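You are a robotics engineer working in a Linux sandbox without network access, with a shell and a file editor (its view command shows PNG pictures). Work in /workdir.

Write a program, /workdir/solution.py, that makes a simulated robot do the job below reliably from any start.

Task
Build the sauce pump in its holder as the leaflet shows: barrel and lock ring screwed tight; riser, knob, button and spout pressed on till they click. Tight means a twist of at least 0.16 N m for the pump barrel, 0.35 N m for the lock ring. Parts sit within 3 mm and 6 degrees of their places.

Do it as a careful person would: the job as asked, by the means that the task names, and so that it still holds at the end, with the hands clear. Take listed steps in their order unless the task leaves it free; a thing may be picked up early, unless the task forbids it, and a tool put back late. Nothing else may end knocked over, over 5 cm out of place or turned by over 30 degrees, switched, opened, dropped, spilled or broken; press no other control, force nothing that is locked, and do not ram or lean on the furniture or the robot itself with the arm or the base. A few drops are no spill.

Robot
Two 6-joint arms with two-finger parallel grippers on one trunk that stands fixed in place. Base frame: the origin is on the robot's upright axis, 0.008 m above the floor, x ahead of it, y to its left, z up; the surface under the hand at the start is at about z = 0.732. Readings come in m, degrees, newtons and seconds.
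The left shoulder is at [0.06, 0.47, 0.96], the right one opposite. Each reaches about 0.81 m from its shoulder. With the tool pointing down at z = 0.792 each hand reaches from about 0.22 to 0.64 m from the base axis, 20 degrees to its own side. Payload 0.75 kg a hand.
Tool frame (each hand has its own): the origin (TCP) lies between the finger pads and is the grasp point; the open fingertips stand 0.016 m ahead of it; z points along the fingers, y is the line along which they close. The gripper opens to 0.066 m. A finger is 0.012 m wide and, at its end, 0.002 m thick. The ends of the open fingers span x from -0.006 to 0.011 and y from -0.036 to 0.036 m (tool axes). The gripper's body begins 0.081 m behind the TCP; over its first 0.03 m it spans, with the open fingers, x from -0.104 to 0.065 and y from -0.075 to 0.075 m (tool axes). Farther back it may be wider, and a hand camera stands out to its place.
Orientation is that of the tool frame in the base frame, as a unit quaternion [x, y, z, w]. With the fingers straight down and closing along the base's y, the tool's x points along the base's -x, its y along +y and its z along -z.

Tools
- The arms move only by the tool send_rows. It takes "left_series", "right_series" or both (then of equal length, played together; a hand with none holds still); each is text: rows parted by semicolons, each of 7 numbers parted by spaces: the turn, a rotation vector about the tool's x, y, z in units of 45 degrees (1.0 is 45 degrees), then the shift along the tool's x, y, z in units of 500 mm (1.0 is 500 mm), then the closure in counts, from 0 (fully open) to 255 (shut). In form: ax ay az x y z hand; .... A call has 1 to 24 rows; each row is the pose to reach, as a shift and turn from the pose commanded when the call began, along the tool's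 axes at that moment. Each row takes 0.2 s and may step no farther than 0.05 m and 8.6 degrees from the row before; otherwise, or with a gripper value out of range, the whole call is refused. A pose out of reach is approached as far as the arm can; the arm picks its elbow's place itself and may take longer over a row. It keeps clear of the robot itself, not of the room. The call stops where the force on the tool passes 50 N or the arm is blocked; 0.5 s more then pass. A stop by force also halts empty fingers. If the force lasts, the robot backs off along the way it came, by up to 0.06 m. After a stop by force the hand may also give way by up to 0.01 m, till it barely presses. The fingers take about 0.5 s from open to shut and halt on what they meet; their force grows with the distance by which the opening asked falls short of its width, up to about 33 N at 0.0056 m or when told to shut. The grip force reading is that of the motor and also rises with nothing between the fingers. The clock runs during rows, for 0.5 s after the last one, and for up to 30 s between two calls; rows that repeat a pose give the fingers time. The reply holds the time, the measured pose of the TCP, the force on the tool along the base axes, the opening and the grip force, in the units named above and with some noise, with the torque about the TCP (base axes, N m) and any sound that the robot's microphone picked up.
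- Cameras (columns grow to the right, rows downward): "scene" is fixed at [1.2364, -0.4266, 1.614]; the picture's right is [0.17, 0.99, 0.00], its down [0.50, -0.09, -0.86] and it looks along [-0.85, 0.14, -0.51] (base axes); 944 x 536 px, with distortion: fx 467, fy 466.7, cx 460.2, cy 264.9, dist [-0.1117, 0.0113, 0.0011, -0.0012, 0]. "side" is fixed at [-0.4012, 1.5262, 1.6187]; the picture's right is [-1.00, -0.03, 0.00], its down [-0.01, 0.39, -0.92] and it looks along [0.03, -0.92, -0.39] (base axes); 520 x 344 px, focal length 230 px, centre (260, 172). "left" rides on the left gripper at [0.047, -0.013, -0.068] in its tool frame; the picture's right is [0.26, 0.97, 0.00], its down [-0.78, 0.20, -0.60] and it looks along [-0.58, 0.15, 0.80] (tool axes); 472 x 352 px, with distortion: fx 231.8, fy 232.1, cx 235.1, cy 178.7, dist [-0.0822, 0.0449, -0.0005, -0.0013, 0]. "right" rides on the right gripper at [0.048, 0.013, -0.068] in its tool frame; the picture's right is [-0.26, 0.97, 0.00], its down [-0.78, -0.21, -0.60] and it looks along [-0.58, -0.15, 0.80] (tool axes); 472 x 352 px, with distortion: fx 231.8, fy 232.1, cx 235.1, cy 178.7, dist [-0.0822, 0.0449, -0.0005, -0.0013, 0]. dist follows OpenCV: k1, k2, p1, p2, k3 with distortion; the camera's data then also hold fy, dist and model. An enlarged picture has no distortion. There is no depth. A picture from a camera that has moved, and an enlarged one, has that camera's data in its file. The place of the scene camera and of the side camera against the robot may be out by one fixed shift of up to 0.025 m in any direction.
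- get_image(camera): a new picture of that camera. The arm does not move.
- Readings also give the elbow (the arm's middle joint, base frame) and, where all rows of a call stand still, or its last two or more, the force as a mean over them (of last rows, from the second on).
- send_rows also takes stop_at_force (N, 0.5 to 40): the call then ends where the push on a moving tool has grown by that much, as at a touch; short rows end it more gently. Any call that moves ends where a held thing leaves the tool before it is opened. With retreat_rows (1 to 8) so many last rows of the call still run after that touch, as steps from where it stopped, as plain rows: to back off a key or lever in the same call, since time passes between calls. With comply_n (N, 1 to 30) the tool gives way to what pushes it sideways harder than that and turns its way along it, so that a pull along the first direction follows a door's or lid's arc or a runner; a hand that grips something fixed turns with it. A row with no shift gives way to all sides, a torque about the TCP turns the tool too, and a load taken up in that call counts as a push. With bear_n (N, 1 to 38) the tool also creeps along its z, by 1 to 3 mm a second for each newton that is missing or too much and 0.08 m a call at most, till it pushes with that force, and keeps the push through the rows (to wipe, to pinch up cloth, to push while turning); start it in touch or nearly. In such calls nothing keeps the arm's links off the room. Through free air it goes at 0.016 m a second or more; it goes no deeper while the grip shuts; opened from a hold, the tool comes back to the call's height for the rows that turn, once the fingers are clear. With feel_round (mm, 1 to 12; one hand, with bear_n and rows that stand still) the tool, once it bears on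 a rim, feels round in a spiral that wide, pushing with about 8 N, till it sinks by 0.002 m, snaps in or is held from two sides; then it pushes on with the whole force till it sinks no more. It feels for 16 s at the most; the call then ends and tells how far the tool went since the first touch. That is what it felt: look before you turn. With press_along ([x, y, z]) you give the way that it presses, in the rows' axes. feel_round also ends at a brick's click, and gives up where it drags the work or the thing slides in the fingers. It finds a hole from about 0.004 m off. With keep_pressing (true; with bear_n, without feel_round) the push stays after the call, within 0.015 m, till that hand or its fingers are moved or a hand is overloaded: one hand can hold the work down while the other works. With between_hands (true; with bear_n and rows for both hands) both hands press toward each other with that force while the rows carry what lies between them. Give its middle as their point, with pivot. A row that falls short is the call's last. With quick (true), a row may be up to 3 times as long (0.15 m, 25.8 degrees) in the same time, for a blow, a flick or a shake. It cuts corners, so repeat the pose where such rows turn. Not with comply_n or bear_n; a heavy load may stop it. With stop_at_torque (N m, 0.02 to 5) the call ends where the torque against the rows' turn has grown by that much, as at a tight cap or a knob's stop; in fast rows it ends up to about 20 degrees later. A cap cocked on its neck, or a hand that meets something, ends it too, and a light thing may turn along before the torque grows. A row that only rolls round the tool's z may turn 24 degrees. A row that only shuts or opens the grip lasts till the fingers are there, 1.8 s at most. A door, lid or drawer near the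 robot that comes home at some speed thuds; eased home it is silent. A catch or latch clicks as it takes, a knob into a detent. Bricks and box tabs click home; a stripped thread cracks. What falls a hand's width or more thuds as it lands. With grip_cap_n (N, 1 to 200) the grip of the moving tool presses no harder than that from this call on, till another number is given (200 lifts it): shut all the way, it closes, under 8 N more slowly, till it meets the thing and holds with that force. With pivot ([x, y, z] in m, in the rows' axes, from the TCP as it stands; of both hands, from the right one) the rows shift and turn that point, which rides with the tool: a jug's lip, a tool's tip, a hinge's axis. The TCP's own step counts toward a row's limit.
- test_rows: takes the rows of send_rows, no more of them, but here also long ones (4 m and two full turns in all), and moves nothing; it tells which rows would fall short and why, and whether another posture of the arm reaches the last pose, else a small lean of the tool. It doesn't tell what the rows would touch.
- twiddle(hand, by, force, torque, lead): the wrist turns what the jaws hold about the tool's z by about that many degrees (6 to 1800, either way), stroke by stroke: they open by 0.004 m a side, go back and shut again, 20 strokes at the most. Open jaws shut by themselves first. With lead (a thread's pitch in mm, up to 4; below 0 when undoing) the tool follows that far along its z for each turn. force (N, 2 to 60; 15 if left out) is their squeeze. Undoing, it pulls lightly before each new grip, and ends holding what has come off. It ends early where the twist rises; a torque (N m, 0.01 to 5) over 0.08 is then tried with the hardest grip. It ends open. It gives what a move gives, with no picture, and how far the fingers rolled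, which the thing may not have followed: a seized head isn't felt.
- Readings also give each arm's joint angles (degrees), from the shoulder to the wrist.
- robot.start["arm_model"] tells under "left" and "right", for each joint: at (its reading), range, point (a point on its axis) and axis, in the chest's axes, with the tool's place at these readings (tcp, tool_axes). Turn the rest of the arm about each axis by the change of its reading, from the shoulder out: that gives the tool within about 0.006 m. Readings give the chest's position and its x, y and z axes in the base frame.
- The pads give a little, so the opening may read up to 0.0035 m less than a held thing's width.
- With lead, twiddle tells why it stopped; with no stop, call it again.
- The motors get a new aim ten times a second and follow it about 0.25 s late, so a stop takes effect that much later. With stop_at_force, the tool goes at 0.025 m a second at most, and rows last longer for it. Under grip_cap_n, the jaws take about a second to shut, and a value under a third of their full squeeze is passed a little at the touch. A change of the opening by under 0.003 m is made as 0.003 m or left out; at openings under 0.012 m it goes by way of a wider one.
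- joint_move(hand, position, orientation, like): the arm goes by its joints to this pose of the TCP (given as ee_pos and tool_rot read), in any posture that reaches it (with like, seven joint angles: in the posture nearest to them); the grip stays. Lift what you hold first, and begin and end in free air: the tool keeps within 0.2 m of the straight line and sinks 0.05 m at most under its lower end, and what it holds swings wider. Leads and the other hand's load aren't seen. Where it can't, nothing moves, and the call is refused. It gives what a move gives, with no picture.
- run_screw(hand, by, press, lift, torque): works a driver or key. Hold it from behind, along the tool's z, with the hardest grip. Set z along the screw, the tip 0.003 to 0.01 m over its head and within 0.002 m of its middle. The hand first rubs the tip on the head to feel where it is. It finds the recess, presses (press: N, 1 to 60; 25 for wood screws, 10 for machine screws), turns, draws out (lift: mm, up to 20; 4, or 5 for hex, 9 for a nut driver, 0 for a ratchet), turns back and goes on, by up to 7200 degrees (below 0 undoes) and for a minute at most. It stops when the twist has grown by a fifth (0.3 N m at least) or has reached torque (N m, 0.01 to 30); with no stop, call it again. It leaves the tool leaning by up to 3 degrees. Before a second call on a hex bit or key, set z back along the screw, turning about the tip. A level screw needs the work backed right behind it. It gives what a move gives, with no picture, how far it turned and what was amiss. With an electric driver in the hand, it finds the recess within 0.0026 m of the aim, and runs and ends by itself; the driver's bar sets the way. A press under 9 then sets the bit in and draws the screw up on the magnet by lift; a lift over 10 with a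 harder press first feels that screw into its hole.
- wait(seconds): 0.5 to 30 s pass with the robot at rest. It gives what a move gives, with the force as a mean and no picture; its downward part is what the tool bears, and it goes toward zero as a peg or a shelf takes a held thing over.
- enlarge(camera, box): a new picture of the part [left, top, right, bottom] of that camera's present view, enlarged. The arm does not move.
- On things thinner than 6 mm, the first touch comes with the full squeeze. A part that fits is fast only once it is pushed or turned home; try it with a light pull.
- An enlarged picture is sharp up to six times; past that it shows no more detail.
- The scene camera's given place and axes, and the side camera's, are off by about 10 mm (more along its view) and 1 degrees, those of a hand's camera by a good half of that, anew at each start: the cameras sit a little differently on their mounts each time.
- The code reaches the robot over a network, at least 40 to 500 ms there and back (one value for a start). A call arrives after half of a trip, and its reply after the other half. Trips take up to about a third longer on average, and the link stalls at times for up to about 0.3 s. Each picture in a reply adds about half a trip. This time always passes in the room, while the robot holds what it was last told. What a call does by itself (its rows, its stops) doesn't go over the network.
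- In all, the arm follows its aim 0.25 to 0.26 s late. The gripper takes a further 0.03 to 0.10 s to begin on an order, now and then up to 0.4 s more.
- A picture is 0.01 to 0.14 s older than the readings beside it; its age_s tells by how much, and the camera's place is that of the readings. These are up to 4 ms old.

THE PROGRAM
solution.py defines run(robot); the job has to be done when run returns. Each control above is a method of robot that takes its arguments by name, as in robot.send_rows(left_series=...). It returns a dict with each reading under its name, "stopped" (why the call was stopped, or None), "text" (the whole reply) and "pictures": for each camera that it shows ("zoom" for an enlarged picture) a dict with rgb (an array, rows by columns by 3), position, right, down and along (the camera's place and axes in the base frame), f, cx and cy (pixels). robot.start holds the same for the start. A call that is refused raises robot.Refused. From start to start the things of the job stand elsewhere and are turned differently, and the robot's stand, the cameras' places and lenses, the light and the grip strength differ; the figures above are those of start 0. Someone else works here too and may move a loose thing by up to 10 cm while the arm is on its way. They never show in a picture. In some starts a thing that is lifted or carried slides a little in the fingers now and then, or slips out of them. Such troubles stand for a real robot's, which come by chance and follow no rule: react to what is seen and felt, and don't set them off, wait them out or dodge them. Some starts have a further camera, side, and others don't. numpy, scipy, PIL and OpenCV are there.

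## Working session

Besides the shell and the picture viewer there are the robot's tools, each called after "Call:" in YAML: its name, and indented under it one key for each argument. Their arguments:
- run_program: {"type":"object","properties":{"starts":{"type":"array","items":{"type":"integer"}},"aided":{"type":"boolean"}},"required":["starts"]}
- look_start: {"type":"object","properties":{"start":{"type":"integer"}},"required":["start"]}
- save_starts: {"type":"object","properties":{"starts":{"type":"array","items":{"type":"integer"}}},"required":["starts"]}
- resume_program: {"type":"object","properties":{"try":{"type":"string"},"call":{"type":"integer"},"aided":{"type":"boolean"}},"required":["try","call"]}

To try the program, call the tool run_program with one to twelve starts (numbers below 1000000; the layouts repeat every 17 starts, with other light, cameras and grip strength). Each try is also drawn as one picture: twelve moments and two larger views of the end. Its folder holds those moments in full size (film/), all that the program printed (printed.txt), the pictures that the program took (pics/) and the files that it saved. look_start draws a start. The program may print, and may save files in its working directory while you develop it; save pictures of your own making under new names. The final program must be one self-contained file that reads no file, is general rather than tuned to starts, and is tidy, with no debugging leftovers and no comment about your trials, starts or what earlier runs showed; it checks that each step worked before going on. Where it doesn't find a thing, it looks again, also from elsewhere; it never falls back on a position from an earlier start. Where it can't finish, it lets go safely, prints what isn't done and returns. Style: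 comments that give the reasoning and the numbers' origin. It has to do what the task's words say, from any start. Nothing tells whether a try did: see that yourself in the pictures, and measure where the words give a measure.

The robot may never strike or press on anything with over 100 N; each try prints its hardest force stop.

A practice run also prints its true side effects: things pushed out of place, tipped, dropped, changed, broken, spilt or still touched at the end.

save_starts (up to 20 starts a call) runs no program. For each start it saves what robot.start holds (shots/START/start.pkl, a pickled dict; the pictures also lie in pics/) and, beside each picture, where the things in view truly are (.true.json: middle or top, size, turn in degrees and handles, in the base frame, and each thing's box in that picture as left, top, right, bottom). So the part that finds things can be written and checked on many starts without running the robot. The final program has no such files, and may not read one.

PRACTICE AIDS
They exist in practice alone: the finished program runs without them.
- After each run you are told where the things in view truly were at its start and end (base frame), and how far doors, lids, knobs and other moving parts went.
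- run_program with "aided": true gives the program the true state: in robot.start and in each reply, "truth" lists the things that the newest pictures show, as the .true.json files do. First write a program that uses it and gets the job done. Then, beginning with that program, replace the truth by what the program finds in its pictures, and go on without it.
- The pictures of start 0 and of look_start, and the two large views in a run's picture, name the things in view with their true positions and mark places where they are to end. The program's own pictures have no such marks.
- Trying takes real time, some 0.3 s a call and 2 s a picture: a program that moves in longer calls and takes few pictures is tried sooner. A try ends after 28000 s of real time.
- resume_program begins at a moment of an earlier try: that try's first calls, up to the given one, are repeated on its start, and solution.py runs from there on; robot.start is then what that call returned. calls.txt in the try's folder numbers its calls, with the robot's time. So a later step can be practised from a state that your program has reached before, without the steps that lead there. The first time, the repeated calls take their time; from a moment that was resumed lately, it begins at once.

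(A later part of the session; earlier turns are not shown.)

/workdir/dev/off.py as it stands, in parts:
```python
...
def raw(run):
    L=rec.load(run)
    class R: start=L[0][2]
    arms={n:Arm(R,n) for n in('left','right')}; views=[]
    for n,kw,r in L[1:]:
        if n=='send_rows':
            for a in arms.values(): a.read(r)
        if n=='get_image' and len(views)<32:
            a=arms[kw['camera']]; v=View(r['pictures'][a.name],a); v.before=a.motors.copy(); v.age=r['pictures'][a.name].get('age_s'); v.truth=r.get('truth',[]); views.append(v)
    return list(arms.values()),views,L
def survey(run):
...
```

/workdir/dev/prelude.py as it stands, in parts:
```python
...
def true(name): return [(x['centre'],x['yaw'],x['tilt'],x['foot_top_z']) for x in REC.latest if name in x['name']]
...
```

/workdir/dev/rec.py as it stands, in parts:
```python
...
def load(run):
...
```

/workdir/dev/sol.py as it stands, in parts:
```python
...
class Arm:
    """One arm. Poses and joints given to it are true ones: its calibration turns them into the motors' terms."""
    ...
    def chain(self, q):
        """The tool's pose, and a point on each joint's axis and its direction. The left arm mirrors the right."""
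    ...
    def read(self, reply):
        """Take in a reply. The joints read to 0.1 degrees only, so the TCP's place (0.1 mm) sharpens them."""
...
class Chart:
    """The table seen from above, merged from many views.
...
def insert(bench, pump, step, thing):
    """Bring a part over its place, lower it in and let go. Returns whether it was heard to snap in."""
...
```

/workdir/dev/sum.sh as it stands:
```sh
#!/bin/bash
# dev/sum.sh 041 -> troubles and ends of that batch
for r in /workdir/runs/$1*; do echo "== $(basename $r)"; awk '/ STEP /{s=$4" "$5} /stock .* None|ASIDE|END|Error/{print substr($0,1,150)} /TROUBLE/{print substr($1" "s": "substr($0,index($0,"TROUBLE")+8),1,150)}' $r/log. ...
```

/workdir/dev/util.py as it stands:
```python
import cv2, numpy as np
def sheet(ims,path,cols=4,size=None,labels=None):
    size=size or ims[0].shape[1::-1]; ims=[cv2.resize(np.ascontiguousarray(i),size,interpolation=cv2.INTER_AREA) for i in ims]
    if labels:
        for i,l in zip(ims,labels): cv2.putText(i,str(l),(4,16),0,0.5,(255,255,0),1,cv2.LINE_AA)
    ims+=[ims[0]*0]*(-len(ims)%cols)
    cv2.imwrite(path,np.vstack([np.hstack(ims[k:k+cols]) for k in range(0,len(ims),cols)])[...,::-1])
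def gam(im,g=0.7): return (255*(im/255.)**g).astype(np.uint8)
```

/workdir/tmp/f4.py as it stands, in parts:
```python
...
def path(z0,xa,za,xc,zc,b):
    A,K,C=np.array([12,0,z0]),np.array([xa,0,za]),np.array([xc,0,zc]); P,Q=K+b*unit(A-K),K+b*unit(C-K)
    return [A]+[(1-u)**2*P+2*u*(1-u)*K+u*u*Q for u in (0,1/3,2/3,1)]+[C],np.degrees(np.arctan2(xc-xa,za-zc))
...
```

Call:
run_program:
  starts: [35,36,37,38]
  aided: true

```text
start 35: the program ran to its end; ended at 696 s after 287 calls; force stops 0; side effects: sp barrel is still touched; picture: runs/041_start35/film.png
truly, at the start (base frame, m): valve block middle [0.366, 0.321, 0.763], turned -160.0 degrees; valve ball middle [0.473, -0.421, 0.754], turned -49.0 degrees; return spring middle [0.385, 0.104, 0.769], turned 63.0 degrees; piston middle [0.313, 0.121, 0.799], turned -115.0 degrees; rod guide middle [0.346, 0.023, 0.758], turned 40.0 degrees; pump lid middle [0.401, -0.259, 0.753], turned -97.0 degrees; portion ring middle [0.316, -0.367, 0.751], turned 12.0 degrees; portion ring middle [0.353, -0.038, 0.751], turned -12.0 degrees; pump barrel middle [0.523, 0.17, 0.771], turned 8.0 degrees; riser pipe middle [0.67, -0.302, 0.761], turned -95.0 degrees; lock ring middle [0.39, 0.218, 0.757], turned 177.0 degrees; pump knob middle [0.625, -0.451, 0.758], turned -88.0 degrees; colour button middle [0.276, -0.202, 0.754], turned -137.0 degrees; spout middle [0.548, 0.006, 0.764], turned -180.0 degrees; drying board middle [0.551, -0.291, 0.757], turned -92.0 degrees
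truly, at the end (base frame, m): valve block middle [0.392, -0.054, 0.801], turned -93.0 degrees; return spring middle [0.385, 0.104, 0.769], turned 63.0 degrees; piston middle [0.313, 0.121, 0.799], turned -115.0 degrees; rod guide middle [0.346, 0.023, 0.758], turned 40.0 degrees; pump lid middle [0.401, -0.259, 0.753], turned -97.0 degrees; portion ring middle [0.316, -0.367, 0.751], turned 12.0 degrees; portion ring middle [0.353, -0.038, 0.751], turned -12.0 degrees; pump barrel middle [0.394, -0.026, 0.861], turned 68.0 degrees; riser pipe middle [0.67, -0.302, 0.761], turned -95.0 degrees; lock ring middle [0.39, 0.218, 0.757], turned 177.0 degrees; pump knob middle [0.625, -0.451, 0.758], turned -88.0 degrees; colour button middle [0.276, -0.202, 0.754], turned -137.0 degrees; spout middle [0.297, 0.43, 0.756], turned 102.0 degrees; drying board middle [0.551, -0.291, 0.757], turned -92.0 degrees; pump leaflet middle [0.745, 0.071, 0.879], turned -88.0 degrees; ham rose middle [0.371, -0.663, 0.758], turned -109.0 degrees
pump barrel: there is no free way for the arm
pump barrel: the valve block does not show where it should
pump barrel: the valve block does not show where it should
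pump barrel: the valve block does not show where it should
pump barrel: the valve block does not show where it should
pump barrel: the valve block does not show where it should
pump barrel: the valve block does not show where it should
STOP 3 Trouble('the valve block does not show where it should')

start 36: the program ran to its end; ended at 999 s after 417 calls; force stops 1, the hardest at 56 N; side effects: none; picture: runs/041_start36/film.png
truly, at the start (base frame, m): valve block middle [0.342, 0.457, 0.759], turned 86.0 degrees; valve ball middle [0.342, -0.36, 0.75], turned -137.0 degrees; valve ball middle [0.553, 0.07, 0.75], turned -60.0 degrees; return spring middle [0.595, 0.205, 0.764], turned -46.0 degrees; piston middle [0.454, 0.339, 0.795], turned 13.0 degrees; rod guide middle [0.312, 0.204, 0.754], turned -73.0 degrees; pump lid middle [0.384, -0.109, 0.749], turned 178.0 degrees; portion ring middle [0.244, -0.194, 0.746], turned -87.0 degrees; portion ring middle [0.427, -0.216, 0.746], turned 175.0 degrees; pump barrel middle [0.333, 0.091, 0.767], turned 69.0 degrees; riser pipe middle [0.355, -0.293, 0.756], turned -10.0 degrees; lock ring middle [0.508, 0.261, 0.753], turned -152.0 degrees; pump knob middle [0.642, -0.217, 0.753], turned 58.0 degrees; colour button middle [0.634, -0.134, 0.749], turned -15.0 degrees; spout middle [0.504, -0.386, 0.751], turned 0.0 degrees; drying board middle [0.525, -0.159, 0.753], turned -90.0 degrees
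truly, at the end (base frame, m): valve block middle [0.453, 0.105, 0.764], turned -90.0 degrees; valve ball middle [0.342, -0.36, 0.75], turned -137.0 degrees; valve ball middle [0.553, 0.07, 0.75], turned -60.0 degrees; return spring middle [0.595, 0.205, 0.764], turned -46.0 degrees; piston middle [0.454, 0.339, 0.795], turned 13.0 degrees; rod guide middle [0.312, 0.204, 0.754], turned -73.0 degrees; pump lid middle [0.384, -0.109, 0.749], turned 178.0 degrees; portion ring middle [0.244, -0.194, 0.746], turned -87.0 degrees; portion ring middle [0.427, -0.216, 0.746], turned 175.0 degrees; pump barrel middle [0.333, 0.091, 0.767], turned 69.0 degrees; riser pipe middle [0.355, -0.293, 0.756], turned -10.0 degrees; lock ring middle [0.508, 0.261, 0.753], turned -152.0 degrees; pump knob middle [0.642, -0.217, 0.753], turned 58.0 degrees; colour button middle [0.634, -0.134, 0.749], turned -15.0 degrees; spout middle [0.504, -0.386, 0.751], turned 0.0 degrees; drying board middle [0.525, -0.159, 0.753], turned -90.0 degrees
STOP 1 Trouble('the valve ball is nowhere to be seen')

start 37: the program ran to its end; ended at 756 s after 393 calls; force stops 0; side effects: sp riser on the floor; picture: runs/041_start37/film.png
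truly, at the start (base frame, m): valve block middle [0.417, 0.457, 0.757], turned -66.0 degrees; valve ball middle [0.335, -0.138, 0.748], turned -179.0 degrees; valve ball middle [0.479, -0.008, 0.748], turned 97.0 degrees; return spring middle [0.533, 0.414, 0.762], turned -74.0 degrees; piston middle [0.345, 0.382, 0.793], turned -61.0 degrees; rod guide middle [0.419, 0.627, 0.752], turned -86.0 degrees; pump lid middle [0.337, 0.089, 0.747], turned 173.0 degrees; portion ring middle [0.472, 0.043, 0.744], turned -35.0 degrees; portion ring middle [0.384, -0.042, 0.744], turned -107.0 degrees; pump barrel middle [0.398, 0.299, 0.765], turned -176.0 degrees; riser pipe middle [0.512, 0.301, 0.758], turned 82.0 degrees; lock ring middle [0.282, 0.263, 0.751], turned -123.0 degrees; pump knob middle [0.531, -0.29, 0.751], turned 23.0 degrees; colour button middle [0.432, -0.033, 0.747], turned 128.0 degrees; spout middle [0.644, 0.17, 0.75], turned -98.0 degrees; drying board middle [0.573, -0.064, 0.751], turned -83.0 degrees
truly, at the end (base frame, m): valve block middle [0.307, -0.042, 0.757], turned 18.0 degrees; valve ball middle [0.344, -0.031, 0.76], turned -155.0 degrees; return spring middle [0.533, 0.414, 0.762], turned -74.0 degrees; piston middle [0.345, 0.382, 0.793], turned -61.0 degrees; rod guide middle [0.419, 0.627, 0.752], turned -86.0 degrees; pump lid middle [0.337, 0.089, 0.747], turned 173.0 degrees; portion ring middle [0.472, 0.043, 0.744], turned -35.0 degrees; portion ring middle [0.384, -0.042, 0.744], turned -107.0 degrees; pump barrel middle [0.281, -0.051, 0.812], turned 152.0 degrees; riser pipe middle [-0.521, -0.386, 0.015], turned -76.0 degrees; lock ring middle [0.282, 0.263, 0.751], turned -123.0 degrees; pump knob middle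 [0.531, -0.29, 0.751], turned 23.0 degrees; colour button middle [0.432, -0.033, 0.747], turned 128.0 degrees; spout middle [0.644, 0.17, 0.75], turned -98.0 degrees; ham rose middle [0.454, -0.46, 0.752], turned -100.0 degrees; artichoke quarter middle [0.469, -0.588, 0.75], turned -92.0 degrees
valve block: there is no free way for the arm
pump barrel: there is no free way for the arm
riser pipe: it is no longer there
STOP 4 Refused('row 1 steps farther than a row can; nothing moved')

start 38: the program ran to its end; ended at 1447 s after 577 calls; force stops 0; side effects: none; picture: runs/041_start38/film.png
truly, at the start (base frame, m): valve block middle [0.329, -0.041, 0.75], turned 70.0 degrees; valve ball middle [0.454, -0.425, 0.741], turned -127.0 degrees; valve ball middle [0.3, -0.283, 0.741], turned 42.0 degrees; return spring middle [0.417, 0.382, 0.755], turned 138.0 degrees; piston middle [0.451, 0.147, 0.786], turned 158.0 degrees; rod guide middle [0.322, 0.085, 0.745], turned -134.0 degrees; pump lid middle [0.418, -0.209, 0.74], turned -93.0 degrees; portion ring middle [0.296, -0.212, 0.737], turned 44.0 degrees; pump barrel middle [0.597, -0.077, 0.758], turned -1.0 degrees; riser pipe middle [0.45, -0.05, 0.752], turned 10.0 degrees; lock ring middle [0.316, 0.223, 0.744], turned -34.0 degrees; pump knob middle [0.323, -0.397, 0.744], turned -94.0 degrees; colour button middle [0.682, -0.289, 0.74], turned 57.0 degrees; spout middle [0.61, 0.111, 0.743], turned -70.0 degrees; drying board middle [0.575, -0.255, 0.744], turned -87.0 degrees
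truly, at the end (base frame, m): valve block middle [0.485, 0.005, 0.755], turned -88.0 degrees; valve ball middle [0.486, -0.033, 0.758], turned -92.0 degrees; return spring middle [0.417, 0.382, 0.755], turned 138.0 degrees; piston middle [0.451, 0.147, 0.786], turned 158.0 degrees; rod guide middle [0.361, 0.086, 0.745], turned -146.0 degrees; pump lid middle [0.418, -0.209, 0.74], turned -93.0 degrees; portion ring middle [0.296, -0.212, 0.737], turned 44.0 degrees; portion ring middle [0.502, -0.382, 0.737], turned -108.0 degrees; pump barrel middle [0.484, 0.033, 0.81], turned -88.0 degrees; lock ring middle [0.316, 0.223, 0.744], turned -34.0 degrees; pump knob middle [0.323, -0.397, 0.744], turned -94.0 degrees; colour button middle [0.682, -0.289, 0.74], turned 57.0 degrees; spout middle [0.61, 0.111, 0.743], turned -70.0 degrees; drying board middle [0.575, -0.255, 0.744], turned -87.0 degrees; ham rose middle [0.497, -0.638, 0.745], turned 111.0 degrees; ham rose middle [0.432, -0.643, 0.745], turned -104.0 degrees
riser pipe: it is no longer there
STOP 4 Trouble('the riser pipe is nowhere to be seen')
```

```bash
cd /workdir; dev/sum.sh 041
```

```text
== 041_start35
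[69] stock dish None
[105] ASIDE spout
[225] pump barrel: there is no free way for the arm [([0.488, 0.004, 0.828], 69.0, 0, [0.777, 0.878])] 
[247] pump barrel: the valve block does not show where it should [([0.534, 0.095, 0.849], 68.0, 0, [0.799, 0.9])] 
[255] pump barrel: the valve block does not show where it should [([0.374, -0.03, 0.861], 68.0, 1, [0.81, 0.912])] 
[263] pump barrel: the valve block does not show where it should [([0.525, 0.096, 0.857], 68.0, 0, [0.807, 0.908])] 
[271] pump barrel: the valve block does not show where it should [([0.397, -0.035, 0.857], 68.0, 1, [0.806, 0.908])] 
[279] pump barrel: the valve block does not show where it should [([0.374, -0.029, 0.859], 68.0, 1, [0.808, 0.91])] 
[287] pump barrel: the valve block does not show where it should [([0.394, -0.026, 0.861], 68.0, 0, [0.81, 0.912])] 
[287] END 3 cpu 89 sim 695.6
== 041_start36
[114] stock spout None
[167] stock valve ball None
[220] stock valve ball None
[417] END 1 cpu 121 sim 998.3
== 041_start37
[113] ASIDE riser pipe
[134] valve block: there is no free way for the arm [([0.417, 0.457, 0.757], -66.0, 0, [0.74, 0.774])] 
[281] pump barrel: there is no free way for the arm [([0.465, 0.217, 0.821], 51.0, 0, [0.771, 0.872])] 
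[348] riser pipe: it is no longer there [([0.131, -0.132, 0.597], -95.0, 65, [0.554, 0.641])] 
[392] END 4 cpu 86 sim 756.1
== 041_start38
[73] stock dish None
[114] ASIDE riser pipe
[343] riser pipe: it is no longer there [([0.153, 0.06, 0.06], -174.0, 87, [0.038, 0.082])] 
[577] END 4 cpu 138 sim 1446.2
```

```bash
cd /workdir && grep -v "settle\| gap \|stock \|plan " runs/041_start35/log.txt | cut -c1-260 | sed -n 1,68p
```

```text
[69] calibrated 0.7459 0.67
[73] examined holder [ 0.49 -0.03  0.75] 0.56 1.7
[77] examined drying board [ 0.55 -0.29  0.76] 0.6 0.4
[82] examined return spring [0.39 0.1  0.77] 0.35 3.5
[88] examined pump barrel [0.53 0.17 0.77] 0.48 1.4
[93] examined riser pipe [ 0.67 -0.31  0.76] 0.51 -0.3
[97] examined spout [0.55 0.   0.76] 0.47 0.4
[101] examined valve ball [ 0.62 -0.51  0.75] 0.67 0.4
[105] examined valve ball [ 0.47 -0.42  0.75] 0.51 0.7
[105] checkpoint stock
[105] STEP 0 valve block
[105] ASIDE spout
[105] hold left lean 30 [0.54 0.02 0.78] pick [ 48.  61.  49. -22.  46.  64.]
[109]  hover 0.49 [ 0.87 -0.19  0.23] [-0.28  0.27 -0.14]
[113]  in hand 0.52 [-0.24  1.38 -0.57] [-1.33 -1.33 -0.95] 0.0083
[113] hold left lean 25 [0.31 0.43 0.78] put [  -9.   16.  138.   36.   41. -117.]
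[116]  in hand 0.56 [ 0.2  -0.05 -0.24] [-0.01 -0.06 -0.26] 0.0083
[123]  path (1.3 -0.3 20.7 F1) (2.3 -0.3 16.1 F2) (1.2 -0.2 11.2 F2) (2.0 0.3 6.8 F2) (1.0 -0.5 1.8 F2) (0.9 -0.1 -1.3 F7) (1.4 -0.2 -3.3 F10)
[126] hold left lean 20 [0.39 0.33 0.78] pick [  16.   32.  104.   14.   61. -152.]
[128]  hover 0.6 [-0.12  0.85  0.15] [ 0.03 -0.12 -0.03]
[132]  in hand 0.54 [-0.46  0.74 -0.06] [ 0.44 -0.13  1.29] 0.0551
[132] hold left lean 20 [0.49 0.   0.78] goal [ 43.  63.  40.  16.  64. -54.]
[134]  in hand 0.57 [0.01 0.   0.03] [-0.04  0.02  0.13] 0.0551
[134]  peek 0.8 0.02
[136]  mouth 0.53 [ 0.2  -0.28 -0.76]
[147]  path (0.9 -0.5 13.4 F0) (0.0 -0.1 8.6 F0) (-0.6 0.1 4.9 F-0) (0.0 -0.1 2.0 F1) (1.2 -1.6 1.4 F1) (1.0 -1.4 1.0 F2)
[147]  release [([0.487, -0.024, 0.769], -92.0, 0, [0.751, 0.786])]
[151]  after 0.57 [0.43 0.92 0.9 ] [-0.04 -0.1  -0.19] [([0.487, -0.024, 0.768], -92.0, 0, [0.751, 0.785])]
[151] checkpoint s0
[151] STEP 1 valve ball
[151] hold right lean 0 [ 0.62 -0.51  0.76] pick [ -4.  56.  56.   0.  68. -64.]
[155]  hover 0.64 [-1.1  -0.49 -0.7 ] [0. 0. 0.]
[160]  in hand 0.71 [-0.41  0.21 -1.21] [ 0. -0.  0.] 0.0143
[160] hold right lean 20 [ 0.49 -0.    0.8 ] goal [ 50.  57.  50.  -9.  55. 146.]
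[163]  in hand 0.75 [-0.14 -0.03  0.27] [-0.  0.  0.] 0.0143
[163]  peek 1.0 0.04
[165]  mouth 0.55 [ 0.89 -0.68  0.24]
[173]  path (-0.0 -0.6 4.3 F1) (-0.4 -0.3 -0.2 F1)
[173]  release [([0.488, 0.004, 0.789], -165.0, 21, [0.778, 0.8]), ([0.473, -0.421, 0.754], -49.0, 0, [0.746, 0.762])]
[177]  after 0.86 [-0.47 -0.72  0.47] [0. 0. 0.] [([0.488, 0.004, 0.771], -164.0, 17, [0.761, 0.782]), ([0.473, -0.421, 0.754], -49.0, 0, [0.746, 0.762])]
[177] checkpoint s1
[177] STEP 2 valve ball
[177] hold right lean 0 [ 0.47 -0.42  0.76] pick [  7.  32. 104.   0.  43. -38.]
[179]  hover 0.76 [-0.65  1.09 -0.04] [0. 0. 0.]
[184]  in hand 0.76 [ 0.32  0.32 -0.58] [-0.  0. -0.] 0.0143
[184] hold right lean 10 [ 0.49 -0.06  0.8 ] goal [ 45.  53.  55.  -6.  64. -10.]
[186]  in hand 0.76 [-0.11 -0.01  0.12] [ 0. -0. -0.] 0.0143
[186]  peek 0.97 0.02
[188]  mouth 0.51 [-1.45  0.42 -0.37]
[194]  path (0.5 0.9 -0.4 F3)
[194]  release [([0.488, 0.004, 0.771], -164.0, 17, [0.761, 0.782]), ([0.485, -0.062, 0.793], -36.0, 10, [0.783, 0.803])]
[198]  after 0.77 [-1.81  1.03  0.44] [0. 0. 0.] [([0.484, -0.062, 0.771], -25.0, 89, [0.763, 0.78])]
[198] checkpoint s2
[198] STEP 3 pump barrel
[198] hold left lean 35 [0.53 0.17 0.78] pick [ 42.  44.  87. -50.  35.  88.]
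[203]  hover 0.43 [-1.44 -1.26 -0.09] [0.05 0.16 0.  ]
[207]  in hand 0.39 [ 0.4   0.69 -0.33] [-0.12 -0.12 -0.14] 0.0421
[207] hold left lean 50 [0.49 0.01 0.82] goal [34. 60. 50. 55. 65. 84.]
[209]  in hand 0.42 [-0.43  0.08 -0.74] [ 0.01 -1.58  0.01] 0.0421
[209]  peek 0.92 0.06
[211]  mouth 0.52 [-0.18  0.96  1.33]
[216]  path (0.2 -0.2 8.5 F2) (1.0 -1.0 8.7 F2) (0.5 -0.7 8.5 F5)
[218]  path (1.1 -0.3 8.8 F3) (-0.1 0.7 2.7 F1)
[221]  path (0.8 -1.1 1.4 F2) (0.7 -1.2 1.4 F3) (0.6 -1.2 1.4 F4)
[221]  release [([0.487, 0.004, 0.828], 69.0, 1, [0.777, 0.879])]
[225]  after 0.43 [ 1.72 -1.62 -0.81] [-0.01 -1.64 -0.  ] [([0.488, 0.004, 0.828], 69.0, 0, [0.777, 0.878])]
[225]  stroke left 112 lean 25 [[54.0, 61.0, 31.0, -23.0, 77.0, 65.0], [41.0, 59.0, 35.0, 22.0, 74.0, -63.0]]
[225] TROUBLE there is no free way for the arm [([0.488, 0.004, 0.828], 69.0, 0, [0.777, 0.878])] 
```

```bash
cd /workdir && f(){ grep -v "settle\| gap \|stock \|plan \|checkp" runs/$1/log.txt | awk -v a=$2 -v b=$3 '{n=substr($1,2)+0} n>=a&&n<=b' | cut -c1-${4:-240}; }; declare -f f > dev/f.sh; f 041_start37 113 140; echo; f 041_start37 275 350 200 | grep -v "^\[[0-9]*\]  path [0-9]"; echo;  f 041_start38 114 138
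```

```text
[113] examined valve ball [ 0.48 -0.01  0.75] 0.67 0.1
[113] STEP 0 valve block
[113] ASIDE riser pipe
[113] hold left lean 38 [0.51 0.3  0.76] pick [ 34.  54.  70. -35.  78. 130.]
[117]  hover 0.51 [-0.2   0.82  0.12] [ 0.21 -0.18 -0.  ]
[121]  in hand 0.4 [0.57 0.34 0.08] [ 0.16 -0.08  0.16] 0.023
[121] hold left lean 45 [ 0.29 -0.05  0.79] put [53. 48. 79. 59. 50. 75.]
[124]  in hand 0.45 [-0.15  0.42  0.06] [-0.21 -0.46 -0.22] 0.023
[131]  path (-0.5 0.5 19.6 F1) (-0.6 0.6 14.6 F1) (0.4 0.3 10.0 F2) (-0.5 1.4 5.3 F2) (-0.1 0.8 1.2 F4) (0.4 -1.4 1.4 F6) (0.4 -1.5 1.3 F7)
[134] hold left lean 0 [0.41 0.48 0.77] pick [ -1.  23. 120.   0.  37. -68.]
[134] TROUBLE there is no free way for the arm [([0.417, 0.457, 0.757], -66.0, 0, [0.74, 0.774])] 

[277]  path (-0.2 -0.2 6.2 F-3) (0.6 -0.1 2.3 F-3) (1.2 -0.4 0.1 F2) (1.0 -0.7 0.1 F2) (0.6 -0.9 0.2 F5)
[277]  release [([0.465, 0.217, 0.821], 51.0, 0, [0.771, 0.872])]
[281]  after 0.47 [-0.01 -1.3   0.55] [-1.17  0.77  0.  ] [([0.465, 0.217, 0.821], 51.0, 0, [0.771, 0.872])]
[281]  stroke left 288 lean 0 [[32.0, 32.0, 83.0, -0.0, 65.0, 168.0], [32.0, 32.0, 83.0, -0.0, 65.0, -116.0]]
[281] TROUBLE there is no free way for the arm [([0.465, 0.217, 0.821], 51.0, 0, [0.771, 0.872])] 
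[288] examined pump barrel [0.47 0.21 0.82] 0.52 -0.4
[288] found [0.47 0.21 0.82] [([0.465, 0.217, 0.821], 51.0, 0, [0.771, 0.872])]
[288]  stroke left 288 lean 0 [[32.0, 32.0, 83.0, -0.0, 65.0, 168.0], [32.0, 32.0, 83.0, -0.0, 65.0, -116.0]]
[346]  tight -13.0 [([0.465, 0.217, 0.817], 49.0, 0, [0.767, 0.868])]
[346] STEP 4 riser pipe
[346] hold left lean 5 [ 0.29 -0.06  0.85] pick [ 66.  49.  53.   3.  74. 140.]
[348]  hover 0.13 [-2.94 -6.4   0.2 ] [ 0.15 -0.97  0.  ]
[348] TROUBLE it is no longer there [([0.131, -0.132, 0.597], -95.0, 65, [0.554, 0.641])] 

[114] examined valve ball [ 0.3  -0.28  0.74] 0.6 0.5
[114] STEP 0 valve block
[114] ASIDE riser pipe
[114] hold left lean 27 [ 0.43 -0.01  0.76] pick [ 50.  50.  75.  16.  31. -29.]
[118]  hover 0.55 [-0.72 -0.98 -1.64] [-0.19 -0.18 -0.  ]
[122]  in hand 0.5 [0.34 0.47 0.22] [-0.17 -0.67 -0.3 ] 0.0168
[122] hold left lean 61 [0.26 0.01 0.84] put [ 86.  48.  79. -60.  81. -53.]
[125]  in hand 0.58 [ 0.06 -0.04 -0.23] [0.03 0.15 0.05] 0.0168
[127]  path (-1.6 -2.2 39.8 F2) (-1.0 -0.1 40.1 F1)
[130] hold right lean 10 [ 0.32 -0.07  0.77] pick [ 56.  36.  96.   5.  38. -18.]
[135]  hover 0.68 [ 0.58  0.07 -0.53] [-0.44 -0.08 -0.02]
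```

```bash
cd /workdir && cat > tmp/tx.py <<'E'
import sys; sys.path.insert(0,'dev')
import rec,glob,collections,re
for run in sys.argv[1:]:
  for r_ in sorted(glob.glob(f'runs/{run}*')):
    C=collections.defaultdict(list)
    for i,(n,k,r) in enumerate(rec.load(r_)):
        if i and isinstance(r,dict):
            for l in r.get('text','').split('\n'):
                if l and not l.startswith(('left_','right_','chest','time_s','head','pictures','picture')): C[re.sub(r'[-0-9.]+','#',l)[:170]].append(i)
    print(r_)
    for l,v in C.items(): print('  ',l,len(v),v[:8])
E
python3 tmp/tx.py 041_start38 041_start36 041_start37 | cut -c1-260; python3 - <<'E'
import json,numpy as np,cv2
c=json.load(open('/workdir/start0/pics/000_scene.json')); s=json.load(open('/workdir/start0/pics/000_side.json'))
K=np.array([[c['f'],0,c['cx']],[0,c['fy'],c['cy']],[0,0,1]]); R=np.array([c['right'],c['down'],c['along']]).T
for p in [(336,322),(725,370),(341,252),(338,345),(718,392)]:
    d=R@np.r_[cv2.undistortPoints(np.array([[p]],float),K,np.array(c['dist']))[0,0],1]
    print(p,[np.round(c['position']+d*(z-c['position'][2])/d[2],3).tolist() for z in (.76,.80,.833,.88)])
E
```

```text
runs/041_start38
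   left joints allow a turn about the tool's z of: [#, #] 178 [1, 3, 4, 6, 8, 10, 12, 14]
   right joints allow a turn about the tool's z of: [#, #] 215 [2, 37, 38, 40, 42, 44, 46, 48]
   taken 69 [5, 7, 9, 11, 13, 15, 17, 19]
   # times; it has an f, cx and cy of its own 115 [71, 73, 75, 77, 79, 81, 84, 86]
   left hand out of reach, approached as far as the arm can: row # (row #: the arm would meet the robot's body; short by # m and # degrees) 1 [124]
   heard: thud 1 [130]
   right hand out of reach, approached as far as the arm can: row # (row #: the arm would meet the robot's body; short by # m and # degrees) 2 [375, 407]
runs/041_start36
   left joints allow a turn about the tool's z of: [#, #] 104 [1, 3, 4, 6, 8, 10, 12, 14]
   right joints allow a turn about the tool's z of: [#, #] 145 [2, 37, 38, 40, 42, 44, 46, 48]
   taken 64 [5, 7, 9, 11, 13, 15, 17, 19]
   # times; it has an f, cx and cy of its own 104 [71, 73, 75, 77, 79, 82, 86, 88]
   stops so far: #, the hardest at # N 187 [114, 115, 116, 118, 120, 122, 124, 126]
   stopped in row # (right hand): the force on the tool passed its limit at # N (the readings are from after the stop); the commanded pose is now the measured one 1 [114]
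   right hand out of reach, approached as far as the arm can: row # (row #: the arm would meet the robot's body; short by # m and # degrees) 2 [322, 376]
runs/041_start37
   left joints allow a turn about the tool's z of: [#, #] 219 [1, 3, 4, 6, 8, 10, 12, 14]
   right joints allow a turn about the tool's z of: [#, #] 66 [2, 37, 38, 40, 42, 44, 46, 48]
   taken 46 [5, 7, 9, 11, 13, 15, 17, 19]
   # times; it has an f, cx and cy of its own 61 [71, 75, 77, 81, 84, 86, 88, 90]
   heard: thud 1 [349]
   left hand out of reach, approached as far as the arm can: row # (row #: the arm would meet the robot's body; short by # m and # degrees) 2 [368, 386]
   left hand out of reach, approached as far as the arm can: row # (row #: joint # at its end (# is at the shoulder); short by # m and # degrees) 10 [370, 372, 374, 376, 378, 380, 383, 385]
(336, 322) [[0.075, -0.608, 0.76], [0.129, -0.599, 0.8], [0.174, -0.592, 0.833], [0.238, -0.582, 0.88]]
(725, 370) [[0.475, 0.429, 0.76], [0.51, 0.389, 0.8], [0.54, 0.356, 0.833], [0.582, 0.309, 0.88]]
(341, 252) [[-0.369, -0.614, 0.76], [-0.294, -0.605, 0.8], [-0.232, -0.598, 0.833], [-0.144, -0.588, 0.88]]
(338, 345) [[0.185, -0.596, 0.76], [0.234, -0.588, 0.8], [0.274, -0.582, 0.833], [0.332, -0.572, 0.88]]
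(718, 392) [[0.543, 0.358, 0.76], [0.576, 0.322, 0.8], [0.602, 0.291, 0.833], [0.64, 0.248, 0.88]]
```

View /workdir/start0/pics/000_side.png

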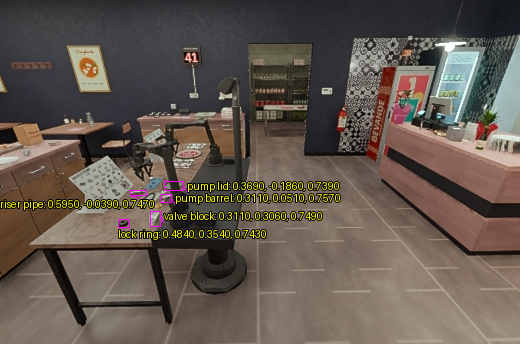

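```bash
cd /workdir && cat > tmp/tb.py <<'E'
import sys; sys.path.insert(0,'dev')
from off import *
np.set_printoptions(precision=3,suppress=True,linewidth=200)
for run,idx in (('041_start38',[124,125,126,375,407]),('041_start36',[112,114,322,376]),('041_start37',[368,370,386])):
    L=rec.load('runs/'+run)
    class R: start=L[0][2]
    for i in idx:
        n,k,r=L[i]
        if n!='send_rows': continue
        a=Arm(R,list(k)[0].split('_')[0]); a.read(r); T,J,_=a.chain(a.motors)
        print(run[-2:],i,a.name,np.degrees(a.motors).round(),'tcp',T[:3,3],'wrist',J[3],'x',T[:3,0].round(1),len(list(k.values())[0].split(';')),[l[l.find('can:')+4:][:120].replace("the arm would meet the robot's",'') for l in r['text'].split('\n') if 'reach' in l])
E
python3 tmp/tb.py; . dev/f.sh; f 041_start36 60 222 100 | tr '\n' ' ' | sed 's/examined//g; s/valve//g'
```

```text
38 124 left [ 88.  44.  79. -63.  82. -55.] tcp [ 0.255 -0.002  0.882] wrist [ 0.08  -0.034  0.973] x [0.4 0.1 0.9] 3 [' row 2 (row 2:  body; short by 0.012 m and 0.0 degrees)']
38 126 left [ 88.  44.  79. -63.  82. -55.] tcp [ 0.255 -0.002  0.882] wrist [ 0.08  -0.034  0.973] x [0.4 0.1 0.9] 6 []
38 375 right [ 43.  -1. 142.  45.  46. -32.] tcp [ 0.175 -0.223  0.857] wrist [ 0.238 -0.303  1.028] x [-0.8 -0.7 -0. ] 16 [' row 15 (row 15:  body; short by 0.009 m and 5.0 degrees)']
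38 407 right [ 43.  -1. 143.  46.  46. -32.] tcp [ 0.175 -0.225  0.857] wrist [ 0.237 -0.307  1.028] x [-0.8 -0.6 -0. ] 16 [' row 15 (row 15:  body; short by 0.006 m and 4.0 degrees)']
36 112 right [-15.  53.  53.  -3.  36. 155.] tcp [ 0.722 -0.659  0.855] wrist [ 0.604 -0.62   1.011] x [0.8 0.3 0.5] 14 []
36 114 right [-17.  52.  57.   3.  36.  14.] tcp [ 0.703 -0.664  0.833] wrist [ 0.592 -0.636  0.996] x [-0.7  0.5 -0.5] 24 []
36 322 right [ 75.   7. 131. -34.  50.  57.] tcp [ 0.219 -0.215  0.846] wrist [ 0.139 -0.184  1.027] x [-0.7 -0.7 -0.2] 21 [' row 18 (row 18:  body; short by 0.012 m and 7.0 degrees)']
36 376 right [ 73.   7. 131. -31.  50.  57.] tcp [ 0.219 -0.221  0.842] wrist [ 0.148 -0.187  1.026] x [-0.8 -0.6 -0.2] 21 [' row 17 (row 17:  body; short by 0.006 m and 4.0 degrees)']
37 368 left [78. 47. 59.  8. 49. 90.] tcp [ 0.165 -0.154  0.855] wrist [ 0.17  -0.068  1.035] x [-1.  -0.2  0.1] 20 [' row 10 (row 10:  body; short by 0.005 m and 6.0 degrees)']
37 370 left [ 90.  24.  87.   2.  70. 175.] tcp [0.053 0.018 0.901] wrist [0.059 0.014 1.101] x [-0.1 -1.  -0. ] 17 [' row 16 (row 16: joint 6 at its end (1 is at the shoulder); short by 0.008 m and 1.0 degrees)']
37 386 left [107.  49.  39.   7. 106. 168.] tcp [-0.11  -0.018  0.927] wrist [-0.103 -0.072  1.119] x [-0.5 -0.8 -0.2] 7 [' row 2 (row 2:  body; short by 0.009 m and 4.0 degrees)']
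[69] calibrated 0.7429 0.75 [73]  pump lid [ 0.39 -0.11  0.75] 0.58 2.0 [77]  holder [0.46 0.11 0.75] 0.57 2.8 [82]  drying board [ 0.53 -0.16  0.75] 0.55 1.1 [88]  return spring [0.6  0.2  0.76] 0.42 3.4 [92]  pump barrel [0.34 0.09 0.77] 0.4 2.9 [97]  riser pipe [ 0.36 -0.29  0.76] 0.4 0.3 [101]  spout [ 0.51 -0.38  0.74] 0.3 19.0 [106]  spout [ 0.69 -0.7   0.76] 0.11 4.4 [111]  spout [ 0.67 -0.73  0.76] 0.22 3.3 [119]   ball [ 0.49 -0.06  0.75] 0.29 5.1 [123]   ball [ 0.43 -0.21  0.75] 0.34 2.4 [127]   ball [ 0.25 -0.19  0.75] 0.0 5.1 [134]   ball [0.51 0.14 0.75] 0.13 2.4 [138]   ball [0.51 0.03 0.74] 0.43 7.8 [144]   ball [ 0.53 -0.39  0.75] 0.25 1.5 [151]   ball [0.56 0.07 0.75] 0.49 2.0 [157]   ball [ 0.35 -0.36  0.75] 0.47 2.2 [162]   ball [ 0.83 -0.07  0.75] 0.11 2.7 [167]   ball [ 0.67 -0.7   0.75] 0.13 -0.8 [172]   ball [ 0.49 -0.06  0.75] 0.28 5.2 [176]   ball [ 0.43 -0.21  0.75] 0.36 2.2 [180]   ball [ 0.25 -0.19  0.75] 0.0 5.1 [187]   ball [0.51 0.14 0.75] 0.13 2.4 [191]   ball [0.51 0.03 0.74] 0.36 8.4 [197]   ball [ 0.53 -0.39  0.75] 0.25 1.8 [204]   ball [0.56 0.07 0.75] 0.51 2.7 [210]   ball [ 0.35 -0.36  0.75] 0.47 2.2 [215]   ball [ 0.83 -0.07  0.75] 0.11 3.3 [220]   ball [ 0.67 -0.7   0.75] 0.15 -1.7 [220] STEP 0  block [220] hold left lean 0 [0.35 0.43 0.78] pick [  7.  15. 134.   1.  30.  93.] 
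```

```bash
cd /workdir && python3 - <<'E'
import json,glob,collections
for d in sorted(glob.glob('shots/*'),key=lambda s:int(s.split('/')[1]))[:17]:
    T={}
    for f in glob.glob(d+'/**/*.true.json',recursive=True):
        j=json.load(open(f)); j=j if isinstance(j,list) else next(v for v in j.values() if isinstance(v,list))
        for x in j: T[x['name']]=x
    if d.endswith('/0'): print(list(T))
    print(d[6:],[(n[:12],[round(c,2) for c in (x.get('centre') or x.get('middle'))[:2]])+((x['size'],) if d.endswith('/1') else ()) for n,x in T.items() if 'ham dish' in n or 'card' in n or 'recipe' in n or 'chart' in n or 'picture' in n])
E
```

```text
['valve block', 'valve ball', 'return spring', 'piston', 'rod guide', 'pump lid', 'portion ring', 'pump barrel', 'riser pipe', 'lock ring', 'pump knob', 'colour button', 'spout']
0 []
1 []
2 []
3 []
4 []
5 []
6 []
7 []
8 []
9 []
10 []
11 []
12 []
13 []
14 []
15 []
16 []
```

```bash
cd /workdir && export OMP_NUM_THREADS=1; cat > tmp/top.py <<'E'
import sys; sys.path.insert(0,'dev')
from off import *
ims=[]
for name in sys.argv[1:]:
    arms,views,t,truth=survey('runs/'+name); c=Chart(views,t,(.1,-.9),(.9,.8))
    im=np.exp(c.colours[0].astype(np.float32))*120; ims.append(cv2.resize(im.clip(0,255).astype(np.uint8)[::-1,::-1],None,fx=.62,fy=.62,interpolation=cv2.INTER_AREA))
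cv2.imwrite('tmp/top.png',np.vstack([np.hstack(ims[:2]),np.hstack(ims[2:])])[...,::-1])
E
python3 tmp/top.py 041_start35 041_start36 041_start37 041_start38
```

```text
(no output)
```

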